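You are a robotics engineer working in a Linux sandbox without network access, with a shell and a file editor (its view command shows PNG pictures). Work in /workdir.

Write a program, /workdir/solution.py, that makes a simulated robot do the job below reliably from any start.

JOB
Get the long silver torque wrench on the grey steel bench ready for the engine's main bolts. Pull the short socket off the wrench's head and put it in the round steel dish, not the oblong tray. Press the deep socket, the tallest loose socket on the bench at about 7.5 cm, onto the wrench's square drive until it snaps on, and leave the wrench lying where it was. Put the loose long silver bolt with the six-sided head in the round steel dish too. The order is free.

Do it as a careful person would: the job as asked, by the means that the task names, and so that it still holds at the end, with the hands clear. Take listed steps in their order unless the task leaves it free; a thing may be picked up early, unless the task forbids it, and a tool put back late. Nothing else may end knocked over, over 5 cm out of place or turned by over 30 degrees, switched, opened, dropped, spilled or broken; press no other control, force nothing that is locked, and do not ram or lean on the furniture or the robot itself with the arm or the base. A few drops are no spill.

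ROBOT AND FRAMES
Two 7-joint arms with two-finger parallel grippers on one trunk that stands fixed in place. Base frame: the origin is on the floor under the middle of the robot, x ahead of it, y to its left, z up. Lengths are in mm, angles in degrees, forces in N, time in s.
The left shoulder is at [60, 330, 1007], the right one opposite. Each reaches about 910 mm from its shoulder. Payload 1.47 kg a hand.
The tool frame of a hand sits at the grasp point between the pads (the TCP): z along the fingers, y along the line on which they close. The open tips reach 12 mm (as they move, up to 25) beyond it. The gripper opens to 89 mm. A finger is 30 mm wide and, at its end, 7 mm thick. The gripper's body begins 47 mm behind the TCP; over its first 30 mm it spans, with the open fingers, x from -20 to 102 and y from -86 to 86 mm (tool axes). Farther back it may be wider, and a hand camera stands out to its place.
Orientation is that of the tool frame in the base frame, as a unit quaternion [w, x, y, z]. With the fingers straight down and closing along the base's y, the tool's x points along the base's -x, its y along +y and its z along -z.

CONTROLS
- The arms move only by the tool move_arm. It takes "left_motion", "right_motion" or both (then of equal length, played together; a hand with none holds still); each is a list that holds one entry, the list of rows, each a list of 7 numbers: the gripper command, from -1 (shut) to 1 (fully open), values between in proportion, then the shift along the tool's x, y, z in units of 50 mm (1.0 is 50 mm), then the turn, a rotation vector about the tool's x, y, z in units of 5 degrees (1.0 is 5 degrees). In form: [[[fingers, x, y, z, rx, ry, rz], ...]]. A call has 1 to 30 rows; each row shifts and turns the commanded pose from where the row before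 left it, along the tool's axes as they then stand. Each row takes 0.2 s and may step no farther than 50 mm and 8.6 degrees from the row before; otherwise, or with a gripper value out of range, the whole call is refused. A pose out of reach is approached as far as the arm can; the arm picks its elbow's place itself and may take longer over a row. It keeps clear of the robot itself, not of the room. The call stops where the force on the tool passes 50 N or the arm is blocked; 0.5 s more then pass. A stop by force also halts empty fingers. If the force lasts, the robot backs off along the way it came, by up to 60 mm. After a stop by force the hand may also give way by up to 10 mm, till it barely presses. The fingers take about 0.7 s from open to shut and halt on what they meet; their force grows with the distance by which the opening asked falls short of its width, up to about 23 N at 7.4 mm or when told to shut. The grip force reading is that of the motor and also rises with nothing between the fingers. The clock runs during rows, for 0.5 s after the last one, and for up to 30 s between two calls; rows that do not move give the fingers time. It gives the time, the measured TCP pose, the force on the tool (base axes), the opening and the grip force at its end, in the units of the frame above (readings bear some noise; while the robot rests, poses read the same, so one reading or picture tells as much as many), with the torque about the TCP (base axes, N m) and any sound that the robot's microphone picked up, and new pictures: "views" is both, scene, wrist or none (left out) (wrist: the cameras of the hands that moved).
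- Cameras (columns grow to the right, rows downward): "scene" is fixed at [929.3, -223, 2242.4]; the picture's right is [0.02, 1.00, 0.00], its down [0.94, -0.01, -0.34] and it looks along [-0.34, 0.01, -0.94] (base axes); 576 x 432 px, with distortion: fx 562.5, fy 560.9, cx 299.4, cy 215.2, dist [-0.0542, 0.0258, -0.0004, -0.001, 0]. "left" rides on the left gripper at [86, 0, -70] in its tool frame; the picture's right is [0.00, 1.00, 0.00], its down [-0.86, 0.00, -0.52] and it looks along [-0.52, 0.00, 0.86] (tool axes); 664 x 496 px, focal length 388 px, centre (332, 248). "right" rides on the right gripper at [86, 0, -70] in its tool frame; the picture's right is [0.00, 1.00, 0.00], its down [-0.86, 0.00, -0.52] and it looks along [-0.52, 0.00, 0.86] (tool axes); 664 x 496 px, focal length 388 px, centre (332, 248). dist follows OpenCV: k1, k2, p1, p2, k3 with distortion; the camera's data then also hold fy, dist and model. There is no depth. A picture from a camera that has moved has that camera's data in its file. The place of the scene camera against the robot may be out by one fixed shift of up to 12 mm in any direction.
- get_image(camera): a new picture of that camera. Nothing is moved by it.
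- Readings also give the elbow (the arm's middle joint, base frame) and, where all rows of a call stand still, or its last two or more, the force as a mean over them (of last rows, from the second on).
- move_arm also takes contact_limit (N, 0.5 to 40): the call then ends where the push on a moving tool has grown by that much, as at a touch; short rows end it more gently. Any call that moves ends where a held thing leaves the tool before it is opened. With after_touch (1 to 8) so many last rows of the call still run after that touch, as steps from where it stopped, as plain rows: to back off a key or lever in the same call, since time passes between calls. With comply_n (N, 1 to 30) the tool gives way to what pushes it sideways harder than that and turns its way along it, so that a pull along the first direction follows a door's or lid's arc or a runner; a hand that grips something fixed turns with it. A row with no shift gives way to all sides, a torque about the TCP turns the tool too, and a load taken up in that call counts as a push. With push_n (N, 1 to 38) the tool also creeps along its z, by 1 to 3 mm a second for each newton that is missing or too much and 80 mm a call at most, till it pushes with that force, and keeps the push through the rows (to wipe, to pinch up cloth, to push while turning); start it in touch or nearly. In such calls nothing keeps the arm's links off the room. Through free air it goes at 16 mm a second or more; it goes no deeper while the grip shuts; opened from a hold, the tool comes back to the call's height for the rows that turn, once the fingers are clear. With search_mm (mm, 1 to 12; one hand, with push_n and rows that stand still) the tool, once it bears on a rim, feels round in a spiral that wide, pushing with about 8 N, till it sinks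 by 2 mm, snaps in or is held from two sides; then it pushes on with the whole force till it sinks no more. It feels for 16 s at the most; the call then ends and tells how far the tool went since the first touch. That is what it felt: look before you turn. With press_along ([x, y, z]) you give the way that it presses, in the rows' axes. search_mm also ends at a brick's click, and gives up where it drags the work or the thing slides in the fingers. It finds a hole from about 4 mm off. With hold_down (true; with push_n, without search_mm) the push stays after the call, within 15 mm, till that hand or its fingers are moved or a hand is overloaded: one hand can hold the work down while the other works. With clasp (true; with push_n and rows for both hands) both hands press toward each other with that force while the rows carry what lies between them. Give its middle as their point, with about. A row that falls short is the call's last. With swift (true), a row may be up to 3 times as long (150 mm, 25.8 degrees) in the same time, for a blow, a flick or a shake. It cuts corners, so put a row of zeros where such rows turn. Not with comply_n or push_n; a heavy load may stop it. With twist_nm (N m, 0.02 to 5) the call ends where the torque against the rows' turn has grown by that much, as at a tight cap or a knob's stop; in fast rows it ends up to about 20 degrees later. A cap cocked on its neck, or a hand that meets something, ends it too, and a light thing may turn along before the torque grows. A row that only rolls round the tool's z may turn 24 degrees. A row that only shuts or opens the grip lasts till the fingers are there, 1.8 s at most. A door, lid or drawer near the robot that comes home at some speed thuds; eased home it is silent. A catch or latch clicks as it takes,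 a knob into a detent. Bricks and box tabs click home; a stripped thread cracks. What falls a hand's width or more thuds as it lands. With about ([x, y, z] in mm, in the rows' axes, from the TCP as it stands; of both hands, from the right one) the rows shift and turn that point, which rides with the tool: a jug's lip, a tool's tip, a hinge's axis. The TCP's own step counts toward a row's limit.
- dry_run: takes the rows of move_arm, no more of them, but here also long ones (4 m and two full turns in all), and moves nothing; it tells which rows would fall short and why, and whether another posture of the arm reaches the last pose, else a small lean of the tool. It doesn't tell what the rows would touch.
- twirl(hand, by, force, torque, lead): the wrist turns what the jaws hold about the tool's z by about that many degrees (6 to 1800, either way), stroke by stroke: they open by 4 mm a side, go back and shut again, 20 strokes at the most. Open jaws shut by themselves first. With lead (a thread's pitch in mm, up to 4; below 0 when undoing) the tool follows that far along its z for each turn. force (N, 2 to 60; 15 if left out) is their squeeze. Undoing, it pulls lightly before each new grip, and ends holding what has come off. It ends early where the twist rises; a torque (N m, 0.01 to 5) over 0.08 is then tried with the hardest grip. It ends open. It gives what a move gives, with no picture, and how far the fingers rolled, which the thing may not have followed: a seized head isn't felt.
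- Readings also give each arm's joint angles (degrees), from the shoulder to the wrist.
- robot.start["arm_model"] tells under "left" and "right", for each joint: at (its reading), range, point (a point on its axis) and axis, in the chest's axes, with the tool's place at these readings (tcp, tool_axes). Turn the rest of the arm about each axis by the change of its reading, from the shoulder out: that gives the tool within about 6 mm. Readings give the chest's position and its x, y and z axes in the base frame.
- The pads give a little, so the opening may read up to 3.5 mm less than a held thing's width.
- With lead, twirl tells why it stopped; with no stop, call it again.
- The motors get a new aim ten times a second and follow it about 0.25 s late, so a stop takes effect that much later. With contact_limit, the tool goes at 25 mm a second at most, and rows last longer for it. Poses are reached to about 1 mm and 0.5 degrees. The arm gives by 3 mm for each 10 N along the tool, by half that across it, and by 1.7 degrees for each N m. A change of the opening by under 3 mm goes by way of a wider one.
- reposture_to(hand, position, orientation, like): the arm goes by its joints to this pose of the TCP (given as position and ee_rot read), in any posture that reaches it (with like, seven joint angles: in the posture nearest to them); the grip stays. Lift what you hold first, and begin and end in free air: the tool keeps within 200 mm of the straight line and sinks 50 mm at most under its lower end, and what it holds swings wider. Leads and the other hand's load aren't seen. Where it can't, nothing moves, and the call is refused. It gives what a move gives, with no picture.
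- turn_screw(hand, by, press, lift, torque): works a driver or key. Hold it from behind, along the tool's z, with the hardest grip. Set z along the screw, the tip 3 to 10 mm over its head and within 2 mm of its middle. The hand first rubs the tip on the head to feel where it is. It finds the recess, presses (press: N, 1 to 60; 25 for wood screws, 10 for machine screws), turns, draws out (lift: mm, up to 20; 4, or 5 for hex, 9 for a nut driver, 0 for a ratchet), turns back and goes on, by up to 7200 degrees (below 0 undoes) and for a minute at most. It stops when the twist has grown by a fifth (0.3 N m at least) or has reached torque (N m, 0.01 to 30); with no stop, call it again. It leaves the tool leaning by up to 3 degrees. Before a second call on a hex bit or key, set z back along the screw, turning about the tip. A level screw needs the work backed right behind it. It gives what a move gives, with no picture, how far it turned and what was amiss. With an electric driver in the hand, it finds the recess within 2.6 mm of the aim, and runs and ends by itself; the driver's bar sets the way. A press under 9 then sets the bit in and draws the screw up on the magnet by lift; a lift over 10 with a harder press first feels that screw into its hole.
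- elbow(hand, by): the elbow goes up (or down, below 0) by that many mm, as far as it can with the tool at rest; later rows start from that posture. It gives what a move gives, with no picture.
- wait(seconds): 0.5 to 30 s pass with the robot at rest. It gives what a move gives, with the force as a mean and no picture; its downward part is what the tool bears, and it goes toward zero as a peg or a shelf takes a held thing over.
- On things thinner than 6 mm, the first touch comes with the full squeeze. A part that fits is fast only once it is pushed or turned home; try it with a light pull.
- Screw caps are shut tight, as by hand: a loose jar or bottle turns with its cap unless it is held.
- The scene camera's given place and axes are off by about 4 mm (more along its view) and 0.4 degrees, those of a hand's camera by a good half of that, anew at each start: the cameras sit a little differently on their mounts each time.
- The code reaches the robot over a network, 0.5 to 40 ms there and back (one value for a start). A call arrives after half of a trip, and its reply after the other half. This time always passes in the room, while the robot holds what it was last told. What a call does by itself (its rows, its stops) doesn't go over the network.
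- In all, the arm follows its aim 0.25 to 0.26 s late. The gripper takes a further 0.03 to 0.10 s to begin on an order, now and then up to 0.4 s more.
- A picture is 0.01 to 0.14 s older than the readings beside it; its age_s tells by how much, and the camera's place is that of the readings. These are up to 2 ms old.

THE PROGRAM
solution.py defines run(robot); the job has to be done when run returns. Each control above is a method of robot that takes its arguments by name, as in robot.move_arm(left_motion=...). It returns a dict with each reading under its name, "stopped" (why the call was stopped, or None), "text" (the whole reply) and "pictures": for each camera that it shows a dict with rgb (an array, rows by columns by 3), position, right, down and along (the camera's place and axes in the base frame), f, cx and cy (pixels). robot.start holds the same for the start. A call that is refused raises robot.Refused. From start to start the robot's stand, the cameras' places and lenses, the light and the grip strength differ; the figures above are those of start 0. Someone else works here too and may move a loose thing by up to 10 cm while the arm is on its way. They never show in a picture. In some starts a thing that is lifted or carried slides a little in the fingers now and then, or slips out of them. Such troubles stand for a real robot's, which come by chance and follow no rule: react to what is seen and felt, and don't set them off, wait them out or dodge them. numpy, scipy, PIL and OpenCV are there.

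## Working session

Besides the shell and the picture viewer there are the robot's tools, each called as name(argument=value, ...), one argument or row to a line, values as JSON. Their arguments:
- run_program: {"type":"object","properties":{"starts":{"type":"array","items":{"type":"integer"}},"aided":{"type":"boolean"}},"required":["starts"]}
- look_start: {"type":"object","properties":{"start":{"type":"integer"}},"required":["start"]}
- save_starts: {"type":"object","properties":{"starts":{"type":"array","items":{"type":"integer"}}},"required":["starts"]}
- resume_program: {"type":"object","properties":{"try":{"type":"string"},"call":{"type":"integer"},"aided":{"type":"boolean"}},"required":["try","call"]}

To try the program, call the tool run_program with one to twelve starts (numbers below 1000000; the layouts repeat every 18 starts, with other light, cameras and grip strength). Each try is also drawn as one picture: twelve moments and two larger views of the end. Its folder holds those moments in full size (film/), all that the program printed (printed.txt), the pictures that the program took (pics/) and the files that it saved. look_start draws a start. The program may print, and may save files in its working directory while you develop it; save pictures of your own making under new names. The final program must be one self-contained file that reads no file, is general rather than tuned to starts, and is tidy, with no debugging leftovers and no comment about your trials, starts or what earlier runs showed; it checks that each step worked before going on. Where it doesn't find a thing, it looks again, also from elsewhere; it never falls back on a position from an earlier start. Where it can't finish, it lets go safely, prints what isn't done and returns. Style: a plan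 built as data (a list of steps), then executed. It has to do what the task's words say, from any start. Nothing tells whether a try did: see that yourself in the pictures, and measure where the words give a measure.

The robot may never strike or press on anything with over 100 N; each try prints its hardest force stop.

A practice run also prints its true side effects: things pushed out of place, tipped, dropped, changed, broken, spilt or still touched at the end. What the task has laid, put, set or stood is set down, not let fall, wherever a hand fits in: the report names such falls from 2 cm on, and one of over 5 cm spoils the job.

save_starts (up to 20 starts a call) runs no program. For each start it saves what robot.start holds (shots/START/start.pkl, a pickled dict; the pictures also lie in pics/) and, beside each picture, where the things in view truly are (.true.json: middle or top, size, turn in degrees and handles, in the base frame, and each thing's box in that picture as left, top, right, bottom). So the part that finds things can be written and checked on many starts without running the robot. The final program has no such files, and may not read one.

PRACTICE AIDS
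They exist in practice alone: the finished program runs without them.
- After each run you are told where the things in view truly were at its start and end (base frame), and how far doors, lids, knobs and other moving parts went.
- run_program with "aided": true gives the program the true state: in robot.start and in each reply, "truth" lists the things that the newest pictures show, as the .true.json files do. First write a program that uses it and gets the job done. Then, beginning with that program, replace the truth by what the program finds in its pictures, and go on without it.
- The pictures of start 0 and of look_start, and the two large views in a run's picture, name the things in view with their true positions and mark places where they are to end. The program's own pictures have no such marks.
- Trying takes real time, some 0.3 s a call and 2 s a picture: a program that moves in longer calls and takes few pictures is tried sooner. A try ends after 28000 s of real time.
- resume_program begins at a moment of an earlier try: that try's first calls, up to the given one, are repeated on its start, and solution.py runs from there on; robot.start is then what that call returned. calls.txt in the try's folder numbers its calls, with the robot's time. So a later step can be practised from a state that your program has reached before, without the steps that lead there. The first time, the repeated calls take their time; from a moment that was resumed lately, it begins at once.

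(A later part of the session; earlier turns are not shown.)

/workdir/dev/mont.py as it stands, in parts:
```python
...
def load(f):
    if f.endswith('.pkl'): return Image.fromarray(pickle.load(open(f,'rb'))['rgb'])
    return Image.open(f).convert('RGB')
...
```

```bash
cd /workdir; ls; ls dev runs; cat dev/base.py; cat dev/mont.py dev/crop.py; cat solution.py
```

```text
dev
pics
runs
shots
solution.py
start0
dev:
base.py
crop.py
ik.py
mont.py
statics.py

runs:
002_start0
003_start0
004_start0
005_start0
006_start1
007_start1
008_start0
009_start0
010_start12
010_start15
010_start2
010_start3
010_start5
010_start6
010_start8
010_start9
import math, pickle, os, time
import numpy as np
import cv2
from scipy.spatial.transform import Rotation as Rot

def quat_to_R(q):
    return Rot.from_quat([q[1], q[2], q[3], q[0]]).as_matrix()
def R_to_quat(R):
    x, y, z, w = Rot.from_matrix(R).as_quat()
    return [float(w), float(x), float(y), float(z)]
DOWN = np.array([[-1., 0, 0], [0, 1, 0], [0, 0, -1]])
def down(yaw=0., pitch=0.):
    return Rot.from_euler('z', yaw, degrees=True).as_matrix() @ DOWN @ Rot.from_euler('y', pitch, degrees=True).as_matrix()

class Rig:
    def __init__(s, robot):
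        s.robot = robot; s.last = robot.start; s.grip = {'left': 1., 'right': 1.}; s.n = 0
        s.cmd = {h: (s.pos(h), s.rot(h)) for h in ('left','right')}
    def pos(s, h): return np.array(s.last[h + '_position'], float)
    def rot(s, h): return quat_to_R(s.last[h + '_ee_rot'])
    def rows(s, h, p, R, step=40., turn=8., p0=None, R0=None):
        p0 = s.cmd[h][0] if p0 is None else p0
        R0 = s.cmd[h][1] if R0 is None else R0
        rv = Rot.from_matrix(R0.T @ R).as_rotvec()
        n = max(1, int(math.ceil(max(np.linalg.norm(p - p0) / step, np.degrees(np.linalg.norm(rv)) / turn))))
        out = []
        for i in range(n):
            Ri = R0 @ Rot.from_rotvec(rv * i / n).as_matrix()
            out.append([s.grip[h], *(Ri.T @ (p - p0) / n / 50), *(np.degrees(rv) / n / 5)])
        return [[float(v) for v in r] for r in out]
    def play(s, h, rows, **kw):
        for i in range(0, len(rows), 30):
            s.last = s.robot.move_arm(**{h + '_motion': [rows[i:i + 30]]}, **kw)
            if s.last['stopped']: print('STOP', s.last['stopped']); break
        return s.last
    def go(s, h, p, R=None, step=40., **kw):
        p = np.array(p, float)
        R = s.cmd[h][1] if R is None else R
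        s.play(h, s.rows(h, p, R, step) + [[s.grip[h],0,0,0,0,0,0]]*kw.pop('still',0), **kw)
        s.cmd[h] = (s.pos(h), s.rot(h)) if s.last['stopped'] else (p, R)
        print(h, 'go', p.round(1), 'at', s.pos(h), 'rot err %.2f' % np.degrees(Rot.from_matrix(R.T @ s.rot(h)).magnitude()), 'F', s.last[h + '_contact_force'], 'T', s.last[h+'_wrist_torque'], 'w', s.last[h+'_grip_width'], s.last[h+'_joint angles'], 't', s.last['clock'], extra(s.last))
        return s.last
    def fingers(s, h, g):
        s.grip[h] = g
        s.play(h, [[g, 0, 0, 0, 0, 0, 0]])
        print(h, 'grip', s.last[h + '_grip_width'], s.last[h + '_grip_force'], 'F', s.last[h + '_contact_force'], 'T', s.last[h+'_wrist_torque'], s.pos(h))
    def look(s, c, tag=''):
        r = s.robot.get_image(camera=c)
        p = dict(r['pictures'][c])
        if c != 'scene': p['tcp'] = s.pos(c); p['R'] = s.rot(c); p['width'] = s.last[c+'_grip_width']
        p['truth'] = r.get('truth')
        pickle.dump(p, open('v%02d_%s_%s.pkl' % (s.n, c, tag), 'wb')); s.n += 1
        return r
def truth(r):
    return {t['name']: t for t in r['truth']}

def extra(r):
    known=('clock','left_','right_','chest','left joints','right joints')
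    return [l for l in r['text'].split('\n') if not l.startswith(known)]
import sys, pickle, numpy as np
from PIL import Image, ImageDraw
def load(f):
    if f.endswith('.pkl'): return Image.fromarray(pickle.load(open(f,'rb'))['rgb'])
    return Image.open(f).convert('RGB')
out=sys.argv[1]; nc=int(sys.argv[2]); fs=sys.argv[3:]
ims=[load(f) for f in fs]
w=max(i.width for i in ims); h=max(i.height for i in ims)
W=Image.new('RGB',(w*nc,h*((len(ims)+nc-1)//nc)))
for k,(i,f) in enumerate(zip(ims,fs)):
    W.paste(i,((k%nc)*w,(k//nc)*h)); ImageDraw.Draw(W).text(((k%nc)*w+3,(k//nc)*h+3),'/'.join(f.split('/')[-2:]),fill=(255,255,0))
W.save(out)
import sys, pickle, numpy as np, cv2
# crop.py out half scale file u v [file u v ...]
out=sys.argv[1]; hf=int(sys.argv[2]); sc=int(sys.argv[3]); a=sys.argv[4:]
ims=[]
for f,u,v in zip(a[::3],a[1::3],a[2::3]):
    im=pickle.load(open(f,'rb'))['rgb'] if f.endswith('pkl') else cv2.imread(f)[...,::-1].copy()
    c=cv2.getRectSubPix(im,(2*hf,2*hf),(float(u),float(v)))
    c=(255*(c/255.)**0.7).astype(np.uint8)
    ims.append(cv2.resize(c,None,fx=sc,fy=sc,interpolation=cv2.INTER_CUBIC))
nc=min(len(ims),max(1,1600//(2*hf*sc)))
while len(ims)%nc: ims.append(ims[0]*0)
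cv2.imwrite(out,np.vstack([np.hstack(ims[i:i+nc]) for i in range(0,len(ims),nc)])[...,::-1])
import math, pickle, os, time
import numpy as np
import cv2
from scipy.spatial.transform import Rotation as Rot

def quat_to_R(q):
    return Rot.from_quat([q[1], q[2], q[3], q[0]]).as_matrix()
def R_to_quat(R):
    x, y, z, w = Rot.from_matrix(R).as_quat()
    return [float(w), float(x), float(y), float(z)]
DOWN = np.array([[-1., 0, 0], [0, 1, 0], [0, 0, -1]])
def down(yaw=0., pitch=0.):
    return Rot.from_euler('z', yaw, degrees=True).as_matrix() @ DOWN @ Rot.from_euler('y', pitch, degrees=True).as_matrix()

class Rig:
    def __init__(s, robot):
        s.robot = robot; s.last = robot.start; s.grip = {'left': 1., 'right': 1.}; s.n = 0
        s.cmd = {h: (s.pos(h), s.rot(h)) for h in ('left','right')}
    def pos(s, h): return np.array(s.last[h + '_position'], float)
    def rot(s, h): return quat_to_R(s.last[h + '_ee_rot'])
    def rows(s, h, p, R, step=40., turn=8., p0=None, R0=None):
        p0 = s.cmd[h][0] if p0 is None else p0
        R0 = s.cmd[h][1] if R0 is None else R0
        rv = Rot.from_matrix(R0.T @ R).as_rotvec()
        n = max(1, int(math.ceil(max(np.linalg.norm(p - p0) / step, np.degrees(np.linalg.norm(rv)) / turn))))
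        out = []
        for i in range(n):
            Ri = R0 @ Rot.from_rotvec(rv * i / n).as_matrix()
            out.append([s.grip[h], *(Ri.T @ (p - p0) / n / 50), *(np.degrees(rv) / n / 5)])
        return [[float(v) for v in r] for r in out]
    def play(s, h, rows, **kw):
        for i in range(0, len(rows), 30):
            s.last = s.robot.move_arm(**{h + '_motion': [rows[i:i + 30]]}, **kw)
            if s.last['stopped']: print('STOP', s.last['stopped']); break
        return s.last
    def go(s, h, p, R=None, step=40., **kw):
        p = np.array(p, float)
        R = s.cmd[h][1] if R is None else R
        s.play(h, s.rows(h, p, R, step) + [[s.grip[h],0,0,0,0,0,0]]*kw.pop('still',0), **kw)
        s.cmd[h] = (s.pos(h), s.rot(h)) if s.last['stopped'] else (p, R)
        print(h, 'go', p.round(1), 'at', s.pos(h), 'rot err %.2f' % np.degrees(Rot.from_matrix(R.T @ s.rot(h)).magnitude()), 'F', s.last[h + '_contact_force'], 'T', s.last[h+'_wrist_torque'], 'w', s.last[h+'_grip_width'], s.last[h+'_joint angles'], 't', s.last['clock'], extra(s.last))
        return s.last
    def fingers(s, h, g):
        s.grip[h] = g
        s.play(h, [[g, 0, 0, 0, 0, 0, 0]])
        print(h, 'grip', s.last[h + '_grip_width'], s.last[h + '_grip_force'], 'F', s.last[h + '_contact_force'], 'T', s.last[h+'_wrist_torque'], s.pos(h))
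    def look(s, c, tag=''):
        r = s.robot.get_image(camera=c)
        p = dict(r['pictures'][c])
        if c != 'scene': p['tcp'] = s.pos(c); p['R'] = s.rot(c); p['width'] = s.last[c+'_grip_width']
        p['truth'] = r.get('truth')
        pickle.dump(p, open('v%02d_%s_%s.pkl' % (s.n, c, tag), 'wb')); s.n += 1
        return r
def truth(r):
    return {t['name']: t for t in r['truth']}

def extra(r):
    known=('clock','left_','right_','chest','left joints','right joints')
    return [l for l in r['text'].split('\n') if not l.startswith(known)]

def sync(g,h):
    g.cmd[h]=(g.pos(h), g.rot(h))
def over(p, R):
    return np.array(p,float) - R@[86,0,-70]
K={}
def look(g,h,tag):
    r=g.look(h,tag)
    for t in r['truth']:
        n=t['name']
        if n in ('torque wrench','socket','deep socket','spare main bolt','steel parts dish') and t['centre'][0]<800:
            if n in K and np.linalg.norm(np.array(t['centre'])-K[n])>3: print('MOVED',tag,n,K[n],t['centre'],t['yaw'],t['tilt'])
            K[n]=np.array(t['centre'])
def run(robot):
    g = Rig(robot)
    R = down(180,31.2)
    for h,s in (('right',-1),('left',1)):
        g.last = robot.reposture_to(hand=h, position=list(map(float,over([560,330*s,1220],R))), orientation=R_to_quat(R), like=[0,0,0,110,0,40,0]); sync(g,h)
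    for h,s in (('right',-1),('left',1)):
        for x,y in ((560,440),(580,290),(560,140)):
            g.go(h, over([x,y*s,1220],R), R); look(g,h,'survey')
        g.go(h, over([500,400*s,1220],R), R)
    for n,h,yaw,top in (('socket','right',180,865),('deep socket','right',180,875),('steel parts dish','right',180,900),('spare main bolt','left',90,830)):
        c=K[n]
        g.grip[h]=1
        g.go(h, over([c[0]-50,c[1]-40,1070],R), R); look(g,h,n.split()[-1]+'A')
        g.go(h, over([c[0]-30,c[1]+40,1070],R), R); look(g,h,n.split()[-1]+'B')
        c=K[n]; g.grip[h]=0.1
        g.go(h, [c[0],c[1],top+45], down(yaw)); look(g,h,n.split()[-1]+'C')
        g.go(h, [c[0],c[1],980], down(yaw))
    print({k:v.tolist() for k,v in K.items()})
```

```bash
cd /workdir; ls runs/010_start2; python3 dev/mont.py /tmp/m.png 3 runs/010_start2/v0[0-5]*.pkl; cat start0/pics/000_scene.json; ls shots/0 shots/0/pics
```

```text
calls.txt
film
film.png
pics
printed.txt
solution.py
v00_right_survey.pkl
v01_right_survey.pkl
v02_right_survey.pkl
v03_left_survey.pkl
v04_left_survey.pkl
v05_left_survey.pkl
v06_right_socketA.pkl
v07_right_socketB.pkl
v08_right_socketC.pkl
v09_right_socketA.pkl
v10_right_socketB.pkl
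v11_right_socketC.pkl
v12_right_dishA.pkl
v13_right_dishB.pkl
v14_right_dishC.pkl
v15_left_boltA.pkl
v16_left_boltB.pkl
v17_left_boltC.pkl
{"position": [929.3, -223.0, 2242.4], "right": [0.0153, 0.9999, 0.0], "down": [0.9394, -0.0144, -0.3425], "along": [-0.3425, 0.0052, -0.9395], "f": 562.5, "cx": 299.4, "cy": 215.2, "fy": 560.9, "dist": [-0.0542, 0.0258, -0.0004, -0.001, 0], "model": "radial", "age_s": 0.094}shots/0:
pics
start.pkl

shots/0/pics:
000_left.json
000_left.png
000_left.true.json
000_right.json
000_right.png
000_right.true.json
000_scene.json
000_scene.png
000_scene.true.json
```

View /tmp/m.png

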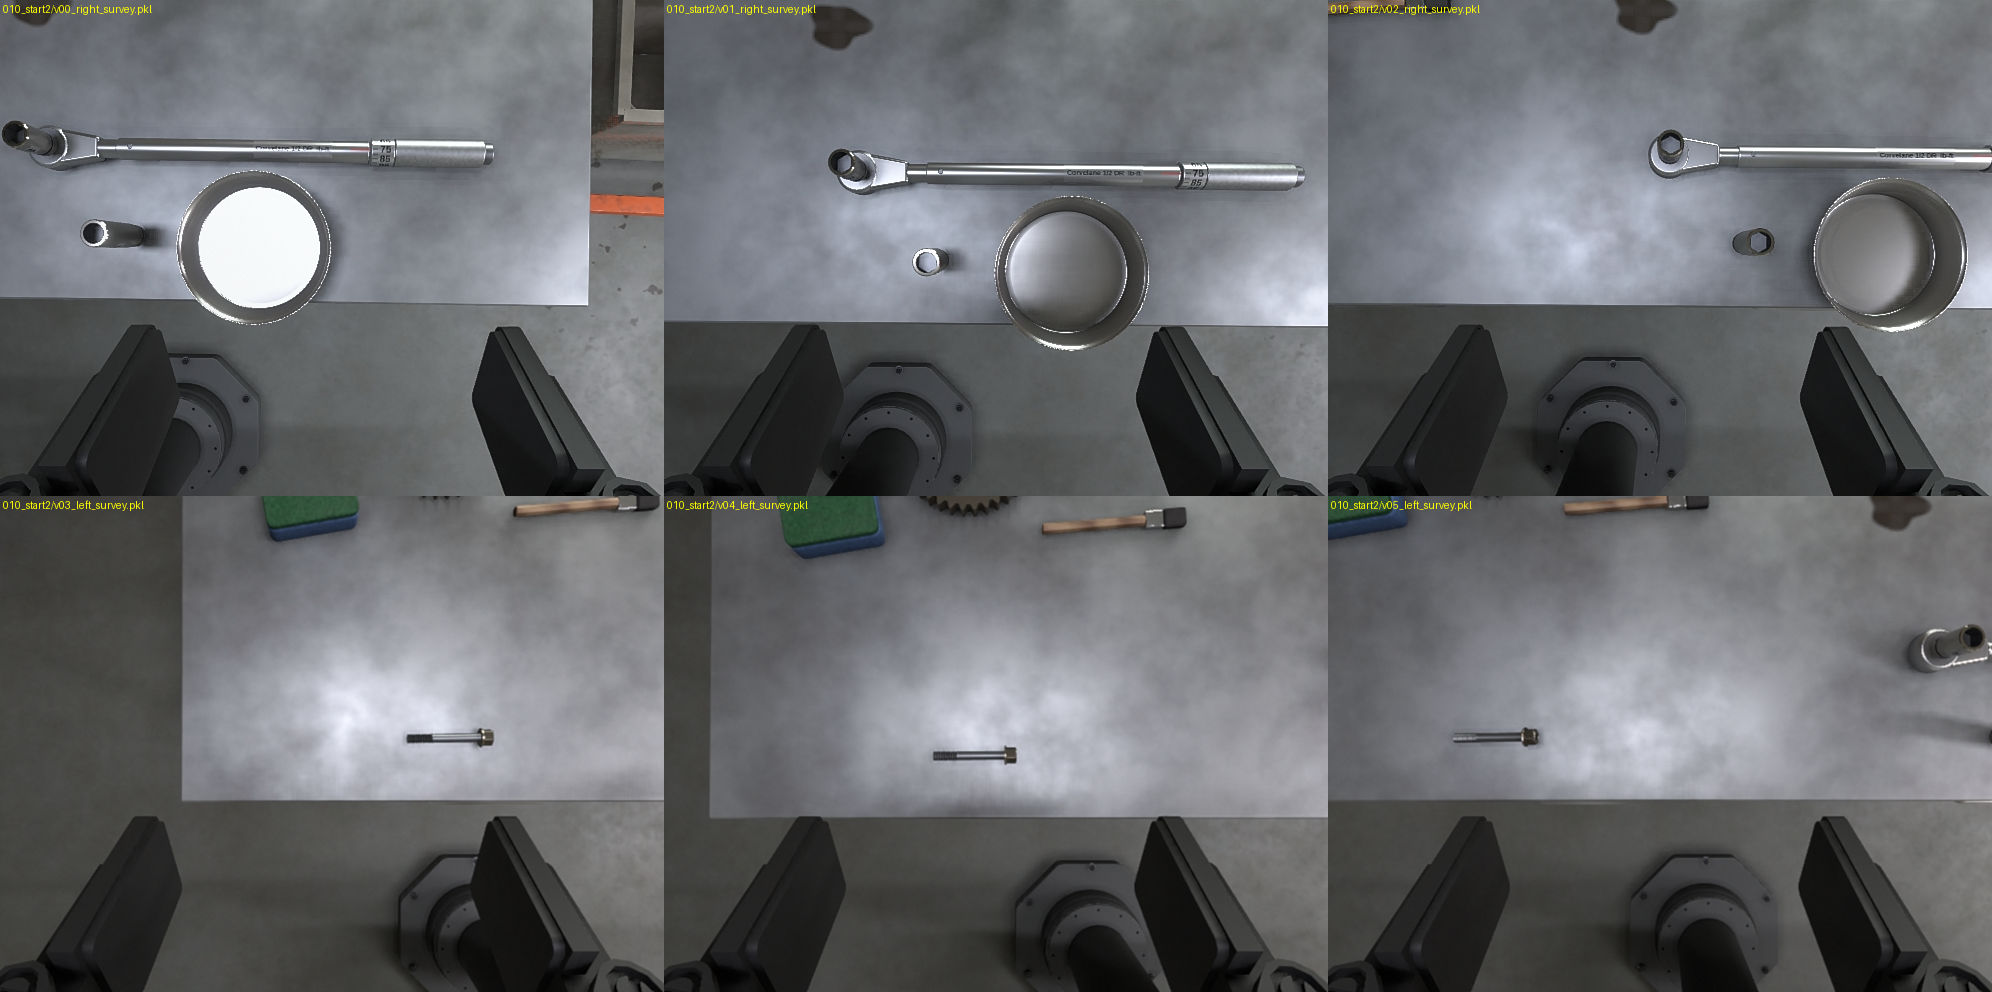

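View /workdir/start0/pics/000_scene.png

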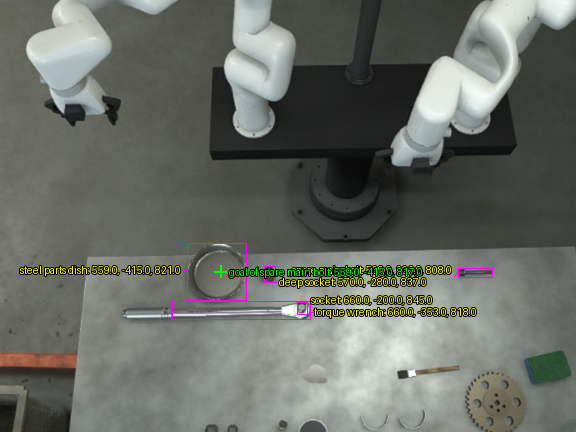

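```bash
cd /workdir; python3 dev/mont.py /tmp/m.png 3 runs/010_start5/v0[6-9]*.pkl runs/010_start5/v1[0-7]*.pkl; python3 - <<'E'
import pickle
p=pickle.load(open('/workdir/runs/010_start5/v06_right_socketA.pkl','rb'))
print({k:v for k,v in p.items() if k not in('rgb',)})
E
```

```text
{'position': array([ 606.6, -188.9, 1070.4]), 'right': array([ 0.005 , -1.    ,  0.0019]), 'down': array([-1.   , -0.005, -0.002]), 'along': array([ 0.0021, -0.0019, -1.    ]), 'f': 387.9, 'cx': 332.0, 'cy': 248.0, 'age_s': 0.044, 'tcp': array([ 569.6, -188.8,  966.6]), 'R': array([[ 8.55231636e-01,  3.31487844e-03,  5.18235332e-01],
       [ 4.39116366e-03, -9.99989997e-01, -8.50225310e-04],
       [ 5.18227330e-01,  3.00279574e-03, -8.55237638e-01]]), 'width': 88.7, 'truth': [{'name': 'torque wrench', 'centre': [660.0, -303.0, 818.0], 'size': [350.0, 44.0, 37.0], 'yaw': -90.0, 'tilt': 0, 'foot_top_z': [800.0, 837.0]}, {'name': 'spare main bolt', 'centre': [569.0, 312.0, 808.0], 'size': [20.0, 20.0, 89.0], 'yaw': 0.0, 'tilt': 86, 'foot_top_z': [793.0, 823.0]}, {'name': 'steel parts dish', 'centre': [559.0, -365.0, 821.0], 'size': [150.0, 146.0, 42.0], 'yaw': -90.0, 'tilt': 0, 'foot_top_z': [800.0, 842.0]}, {'name': 'deep socket', 'centre': [570.0, -230.0, 837.0], 'size': [26.0, 25.0, 75.0], 'yaw': -90.0, 'tilt': 0, 'foot_top_z': [800.0, 875.0]}, {'name': 'socket', 'centre': [660.0, -150.0, 845.0], 'size': [26.0, 25.0, 40.0], 'yaw': -90.0, 'tilt': 0, 'foot_top_z': [824.0, 865.0]}, {'name': 'fastener drawer', 'centre': [691.0, -345.0, 682.0], 'handles': [[487.0, -345.0, 690.0]], 'moves': 'slides', 'axis': [-1.0, 0.0, 0.0], 'now': 0.0, 'shut_open': [0.0, 360.0]}, {'name': 'new valve lifter', 'centre': [935.0, -200.0, 824.0], 'size': [21.0, 21.0, 48.0], 'yaw': -90.0, 'tilt': 0, 'foot_top_z':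 [800.0, 848.0]}, {'name': 'torque setting grip', 'centre': [660.0, -541.0, 815.0], 'handles': [[660.0, -550.0, 815.0]], 'moves': 'turns', 'axis': [0.0, 1.0, 0.0], 'pivot': [660.0, -480.0, 815.0], 'now': 200.0, 'shut_open': [0.0, 300.0]}, {'name': 'moly paste tin', 'centre': [960.0, -130.0, 814.0], 'size': [72.0, 72.0, 28.0], 'yaw': -90.0, 'tilt': 0, 'foot_top_z': [800.0, 828.0]}, {'name': 'socket', 'centre': [945.0, -320.0, 820.0], 'size': [24.0, 23.0, 40.0], 'yaw': -90.0, 'tilt': 0, 'foot_top_z': [800.0, 840.0]}, {'name': 'socket', 'centre': [945.0, -370.0, 820.0], 'size': [30.0, 29.0, 40.0], 'yaw': -90.0, 'tilt': 0, 'foot_top_z': [800.0, 840.0]}]}
```

View /tmp/m.png

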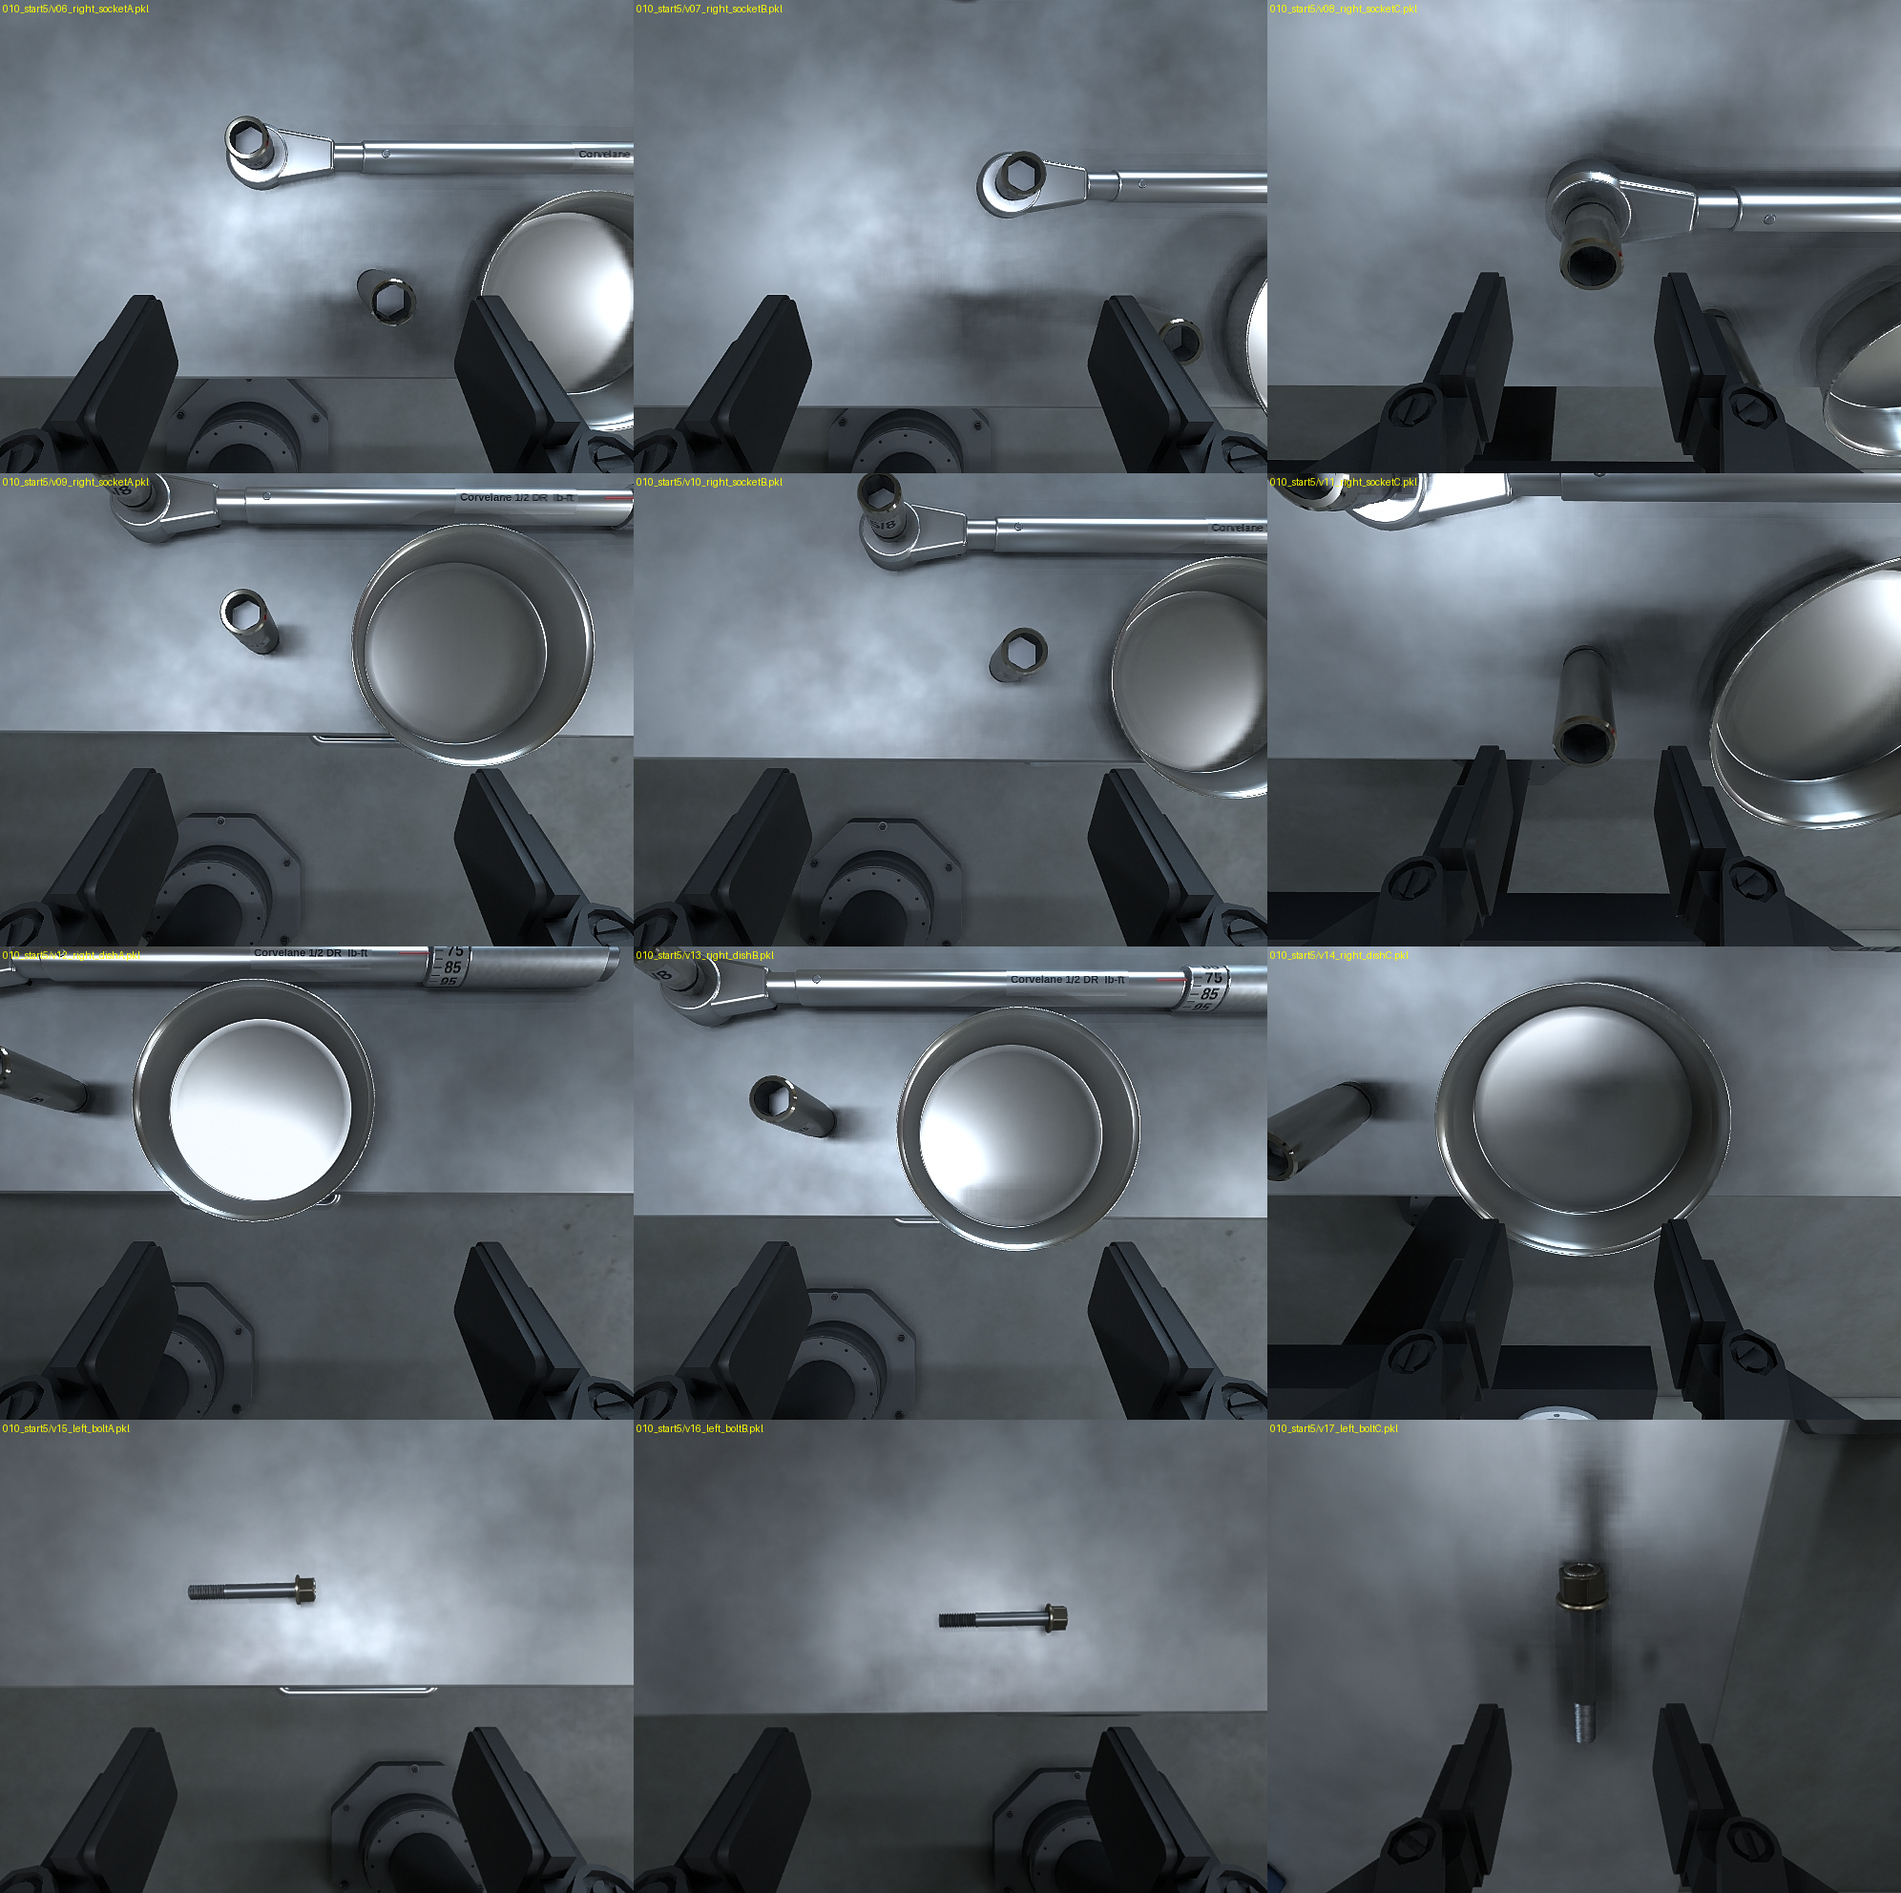

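```bash
cd /workdir; cat > dev/rect.py <<'E'
import pickle, numpy as np, cv2
def load(f): return pickle.load(open(f,'rb'))
def rect(p, z, x0,x1,y0,y1, s):
    # rows: x from x1 down to x0 ; cols: y from y1 down to y0
    xs=np.arange(x1,x0,-1/s); ys=np.arange(y1,y0,-1/s)
    X,Y=np.meshgrid(xs,ys,indexing='ij')
    P=np.stack([X,Y,np.full_like(X,z)],-1)-p['position']
    d=P@p['along']; u=p['cx']+p['f']*(P@p['right'])/d; v=p['cy']+p['f']*(P@p['down'])/d
    return cv2.remap(p['rgb'],u.astype('f4'),v.astype('f4'),cv2.INTER_CUBIC)
def grid(im,s,step=10):
    im=im.copy()
    for k in range(0,im.shape[1],int(step*s)): im[:8 if (k//int(step*s))%5 else 20,k]=(255,255,0)
    for k in range(0,im.shape[0],int(step*s)): im[k,:8 if (k//int(step*s))%5 else 20]=(255,255,0)
    return im
E
python3 - <<'E'
import sys; sys.path.insert(0,'dev')
from rect import *
h=-150
a=load('runs/010_start5/v07_right_socketB.pkl'); b=load('runs/010_start5/v17_left_boltC.pkl'); c=load('runs/010_start5/v15_left_boltA.pkl'); d=load('runs/010_start5/v01_right_survey.pkl')
im1=grid(rect(a,824,620,700,h-150,h+50,8),8)
im2=grid(rect(c,808,539,599,312-100,312+100,8),8)
im3=grid(rect(d,815,620,700,h-483.33,h+50,3),3)
cv2.imwrite('/tmp/m.png',np.vstack([im1,im2,im3[:,:1600]])[...,::-1])
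E
```

```text
(no output)
```

View /tmp/m.png

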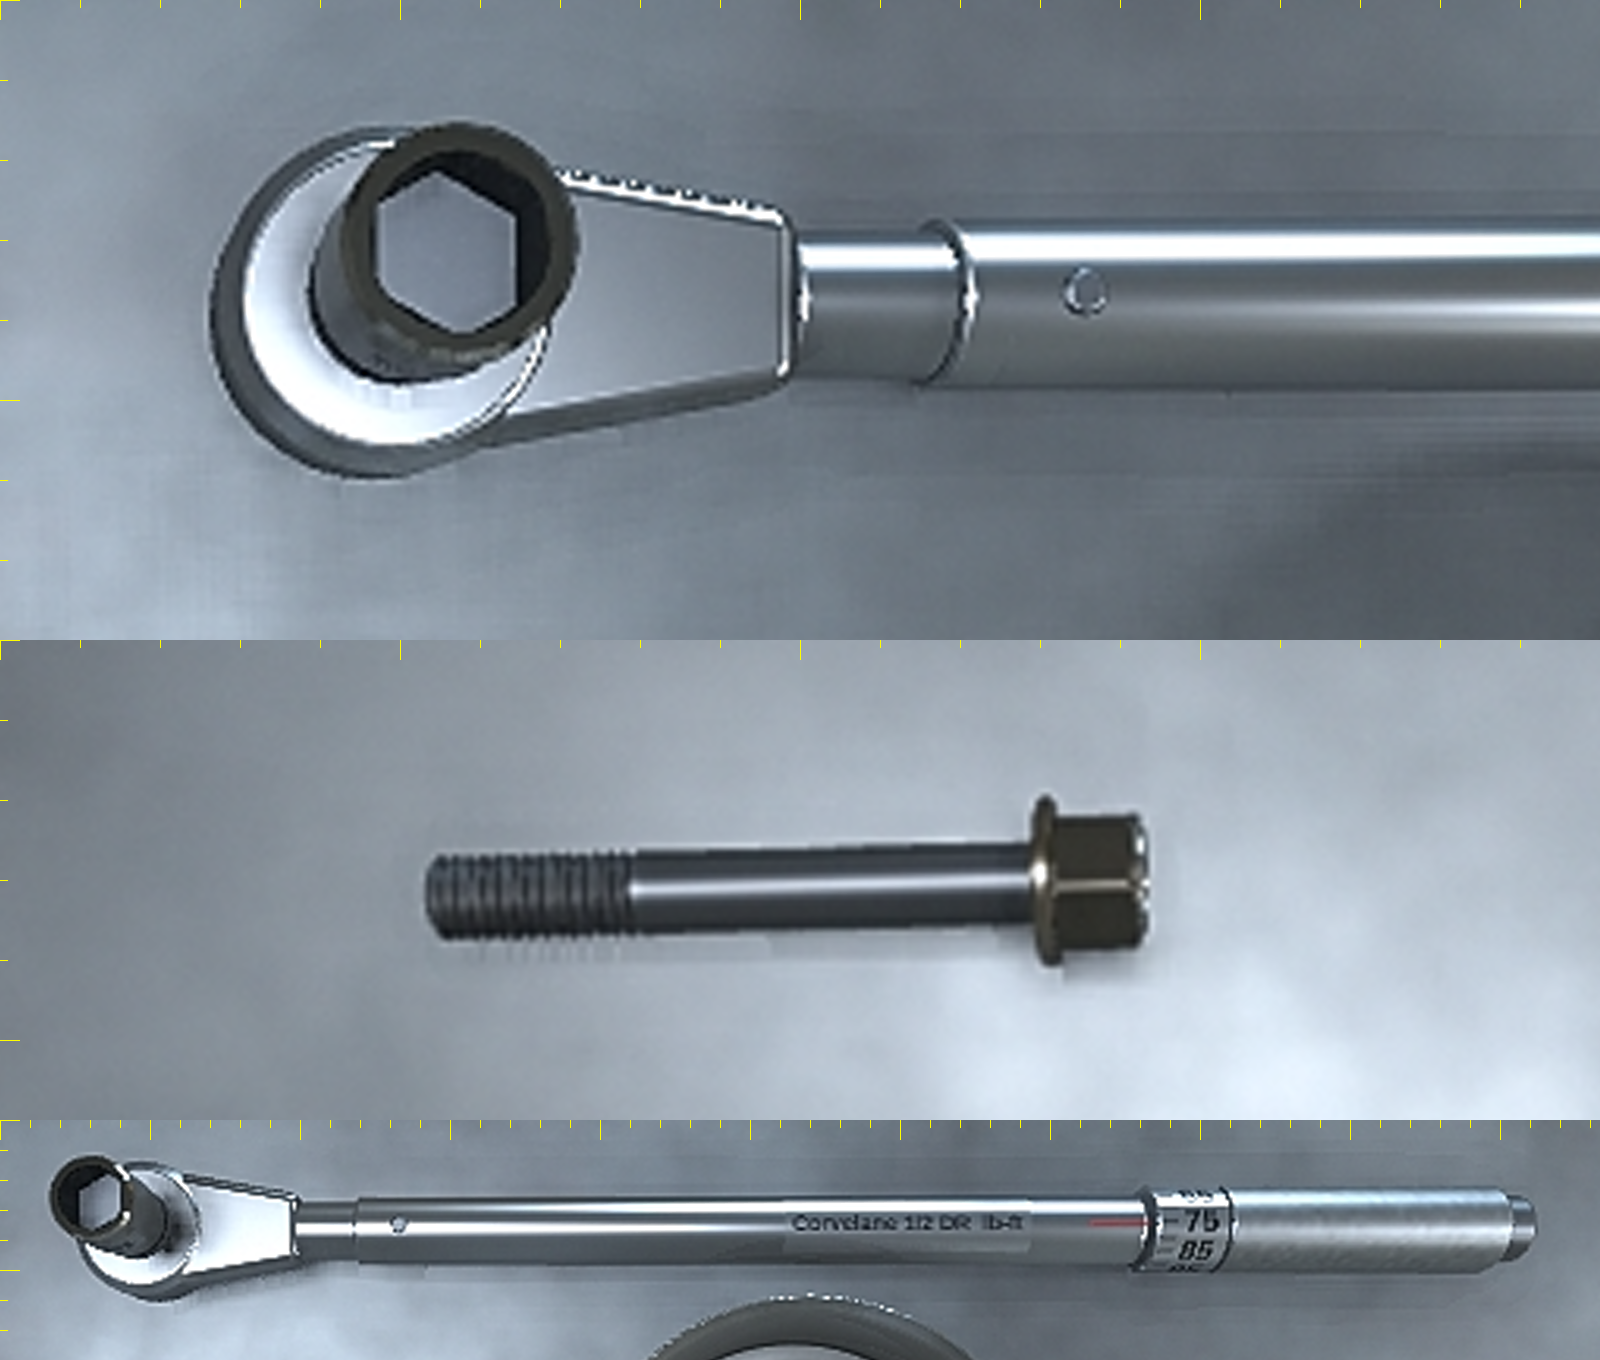

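```bash
cd /workdir; python3 - <<'E'
import sys, glob; sys.path.insert(0,'dev')
from rect import *
fs=sorted(glob.glob('runs/010_*/v07*.pkl'))
p=load(fs[3])
im=p['rgb'][280:496]
im=(255*(im/255.)**0.6).astype('u1')
big=cv2.resize(im,None,fx=3,fy=3,interpolation=cv2.INTER_CUBIC)
def proj(P):
    al=np.array([-.5185,0,.8551]); dn=np.array([-.8551,0,-.5185]); rt=np.array([0,1,0])
    q=np.array(P)-[86,0,-70]
    return 332+388*q@rt/(q@al), 248+388*q@dn/(q@al)
for s in(-1,1):
  for P in ([15,44.4,12],[-15,44.4,12],[15,51.4,12],[15,44.4,-25],[-15,44.4,-25],[15,51.4,-25]):
    u,v=proj([P[0],s*P[1],P[2]]); cv2.circle(big,(int(u*3),int((v-280)*3)),4,(255,0,0),-1)
cv2.imwrite('/tmp/m.png',big[...,::-1])
for f in sorted(glob.glob('runs/010_*/v07*.pkl'))+sorted(glob.glob('runs/010_*/v16*.pkl')):
    p=load(f); R=p['R']; print(f[9:22], (R.T@(p['position']-p['tcp'])).round(1), (R.T@p['along']).round(3),(R.T@p['right']).round(3), p['f'],p['cx'],p['cy'],p['width'])
E
```

```text
start12/v07_r [ 85.3  -0.2 -69.9] [-0.518  0.     0.855] [0.002 1.    0.001] 387.9 332.0 248.0 88.9
start15/v07_r [ 85.7  -0.2 -69.7] [-0.517 -0.     0.856] [-0.  1. -0.] 387.9 332.0 248.0 88.8
start2/v07_ri [ 85.5  -0.4 -69.9] [-0.515  0.001  0.857] [ 0.001  1.    -0.   ] 387.9 332.0 248.0 89.0
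start3/v07_ri [ 85.1  -0.5 -69.8] [-0.517 -0.002  0.856] [-0.001  1.     0.002] 387.9 332.0 248.0 89.0
start5/v07_ri [ 85.6   0.3 -69.7] [-0.517 -0.001  0.856] [0.002 1.    0.002] 387.9 332.0 248.0 88.7
start6/v07_ri [ 85.5  -0.7 -70. ] [-0.517  0.001  0.856] [ 0.001  1.    -0.   ] 387.9 332.0 248.0 88.9
start8/v07_ri [ 85.1  -0.3 -69.9] [-0.518  0.     0.855] [-0.001  1.    -0.001] 387.9 332.0 248.0 88.6
start9/v07_ri [ 85.3  -0.8 -70. ] [-0.517  0.001  0.856] [ 0.     1.    -0.001] 387.9 332.0 248.0 89.1
start12/v16_l [ 86.5  -0.2 -70.9] [-0.518  0.001  0.855] [ 0.002  1.    -0.001] 387.9 332.0 248.0 89.0
start15/v16_l [ 85.6   0.3 -71.4] [-0.518 -0.002  0.856] [-0.003  1.     0.001] 387.9 332.0 248.0 88.8
start2/v16_le [ 85.8   0.2 -70.9] [-0.516 -0.001  0.857] [-0.001  1.     0.   ] 387.9 332.0 248.0 88.9
start3/v16_le [ 85.7  -0.2 -71.5] [-0.517 -0.001  0.856] [0.    1.    0.001] 387.9 332.0 248.0 88.9
start5/v16_le [ 86.   -0.1 -71.1] [-0.517 -0.001  0.856] [-0.001  1.     0.001] 387.9 332.0 248.0 88.4
start6/v16_le [ 86.1  -0.3 -71. ] [-0.518  0.001  0.855] [-0.     1.    -0.001] 387.9 332.0 248.0 88.7
start8/v16_le [ 86.    0.1 -71. ] [-0.518  0.001  0.856] [ 0.001  1.    -0.001] 387.9 332.0 248.0 88.9
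start9/v16_le [ 86.2   0.4 -70.9] [-0.517 -0.001  0.856] [-0.002  1.     0.001] 387.9 332.0 248.0 88.7
```

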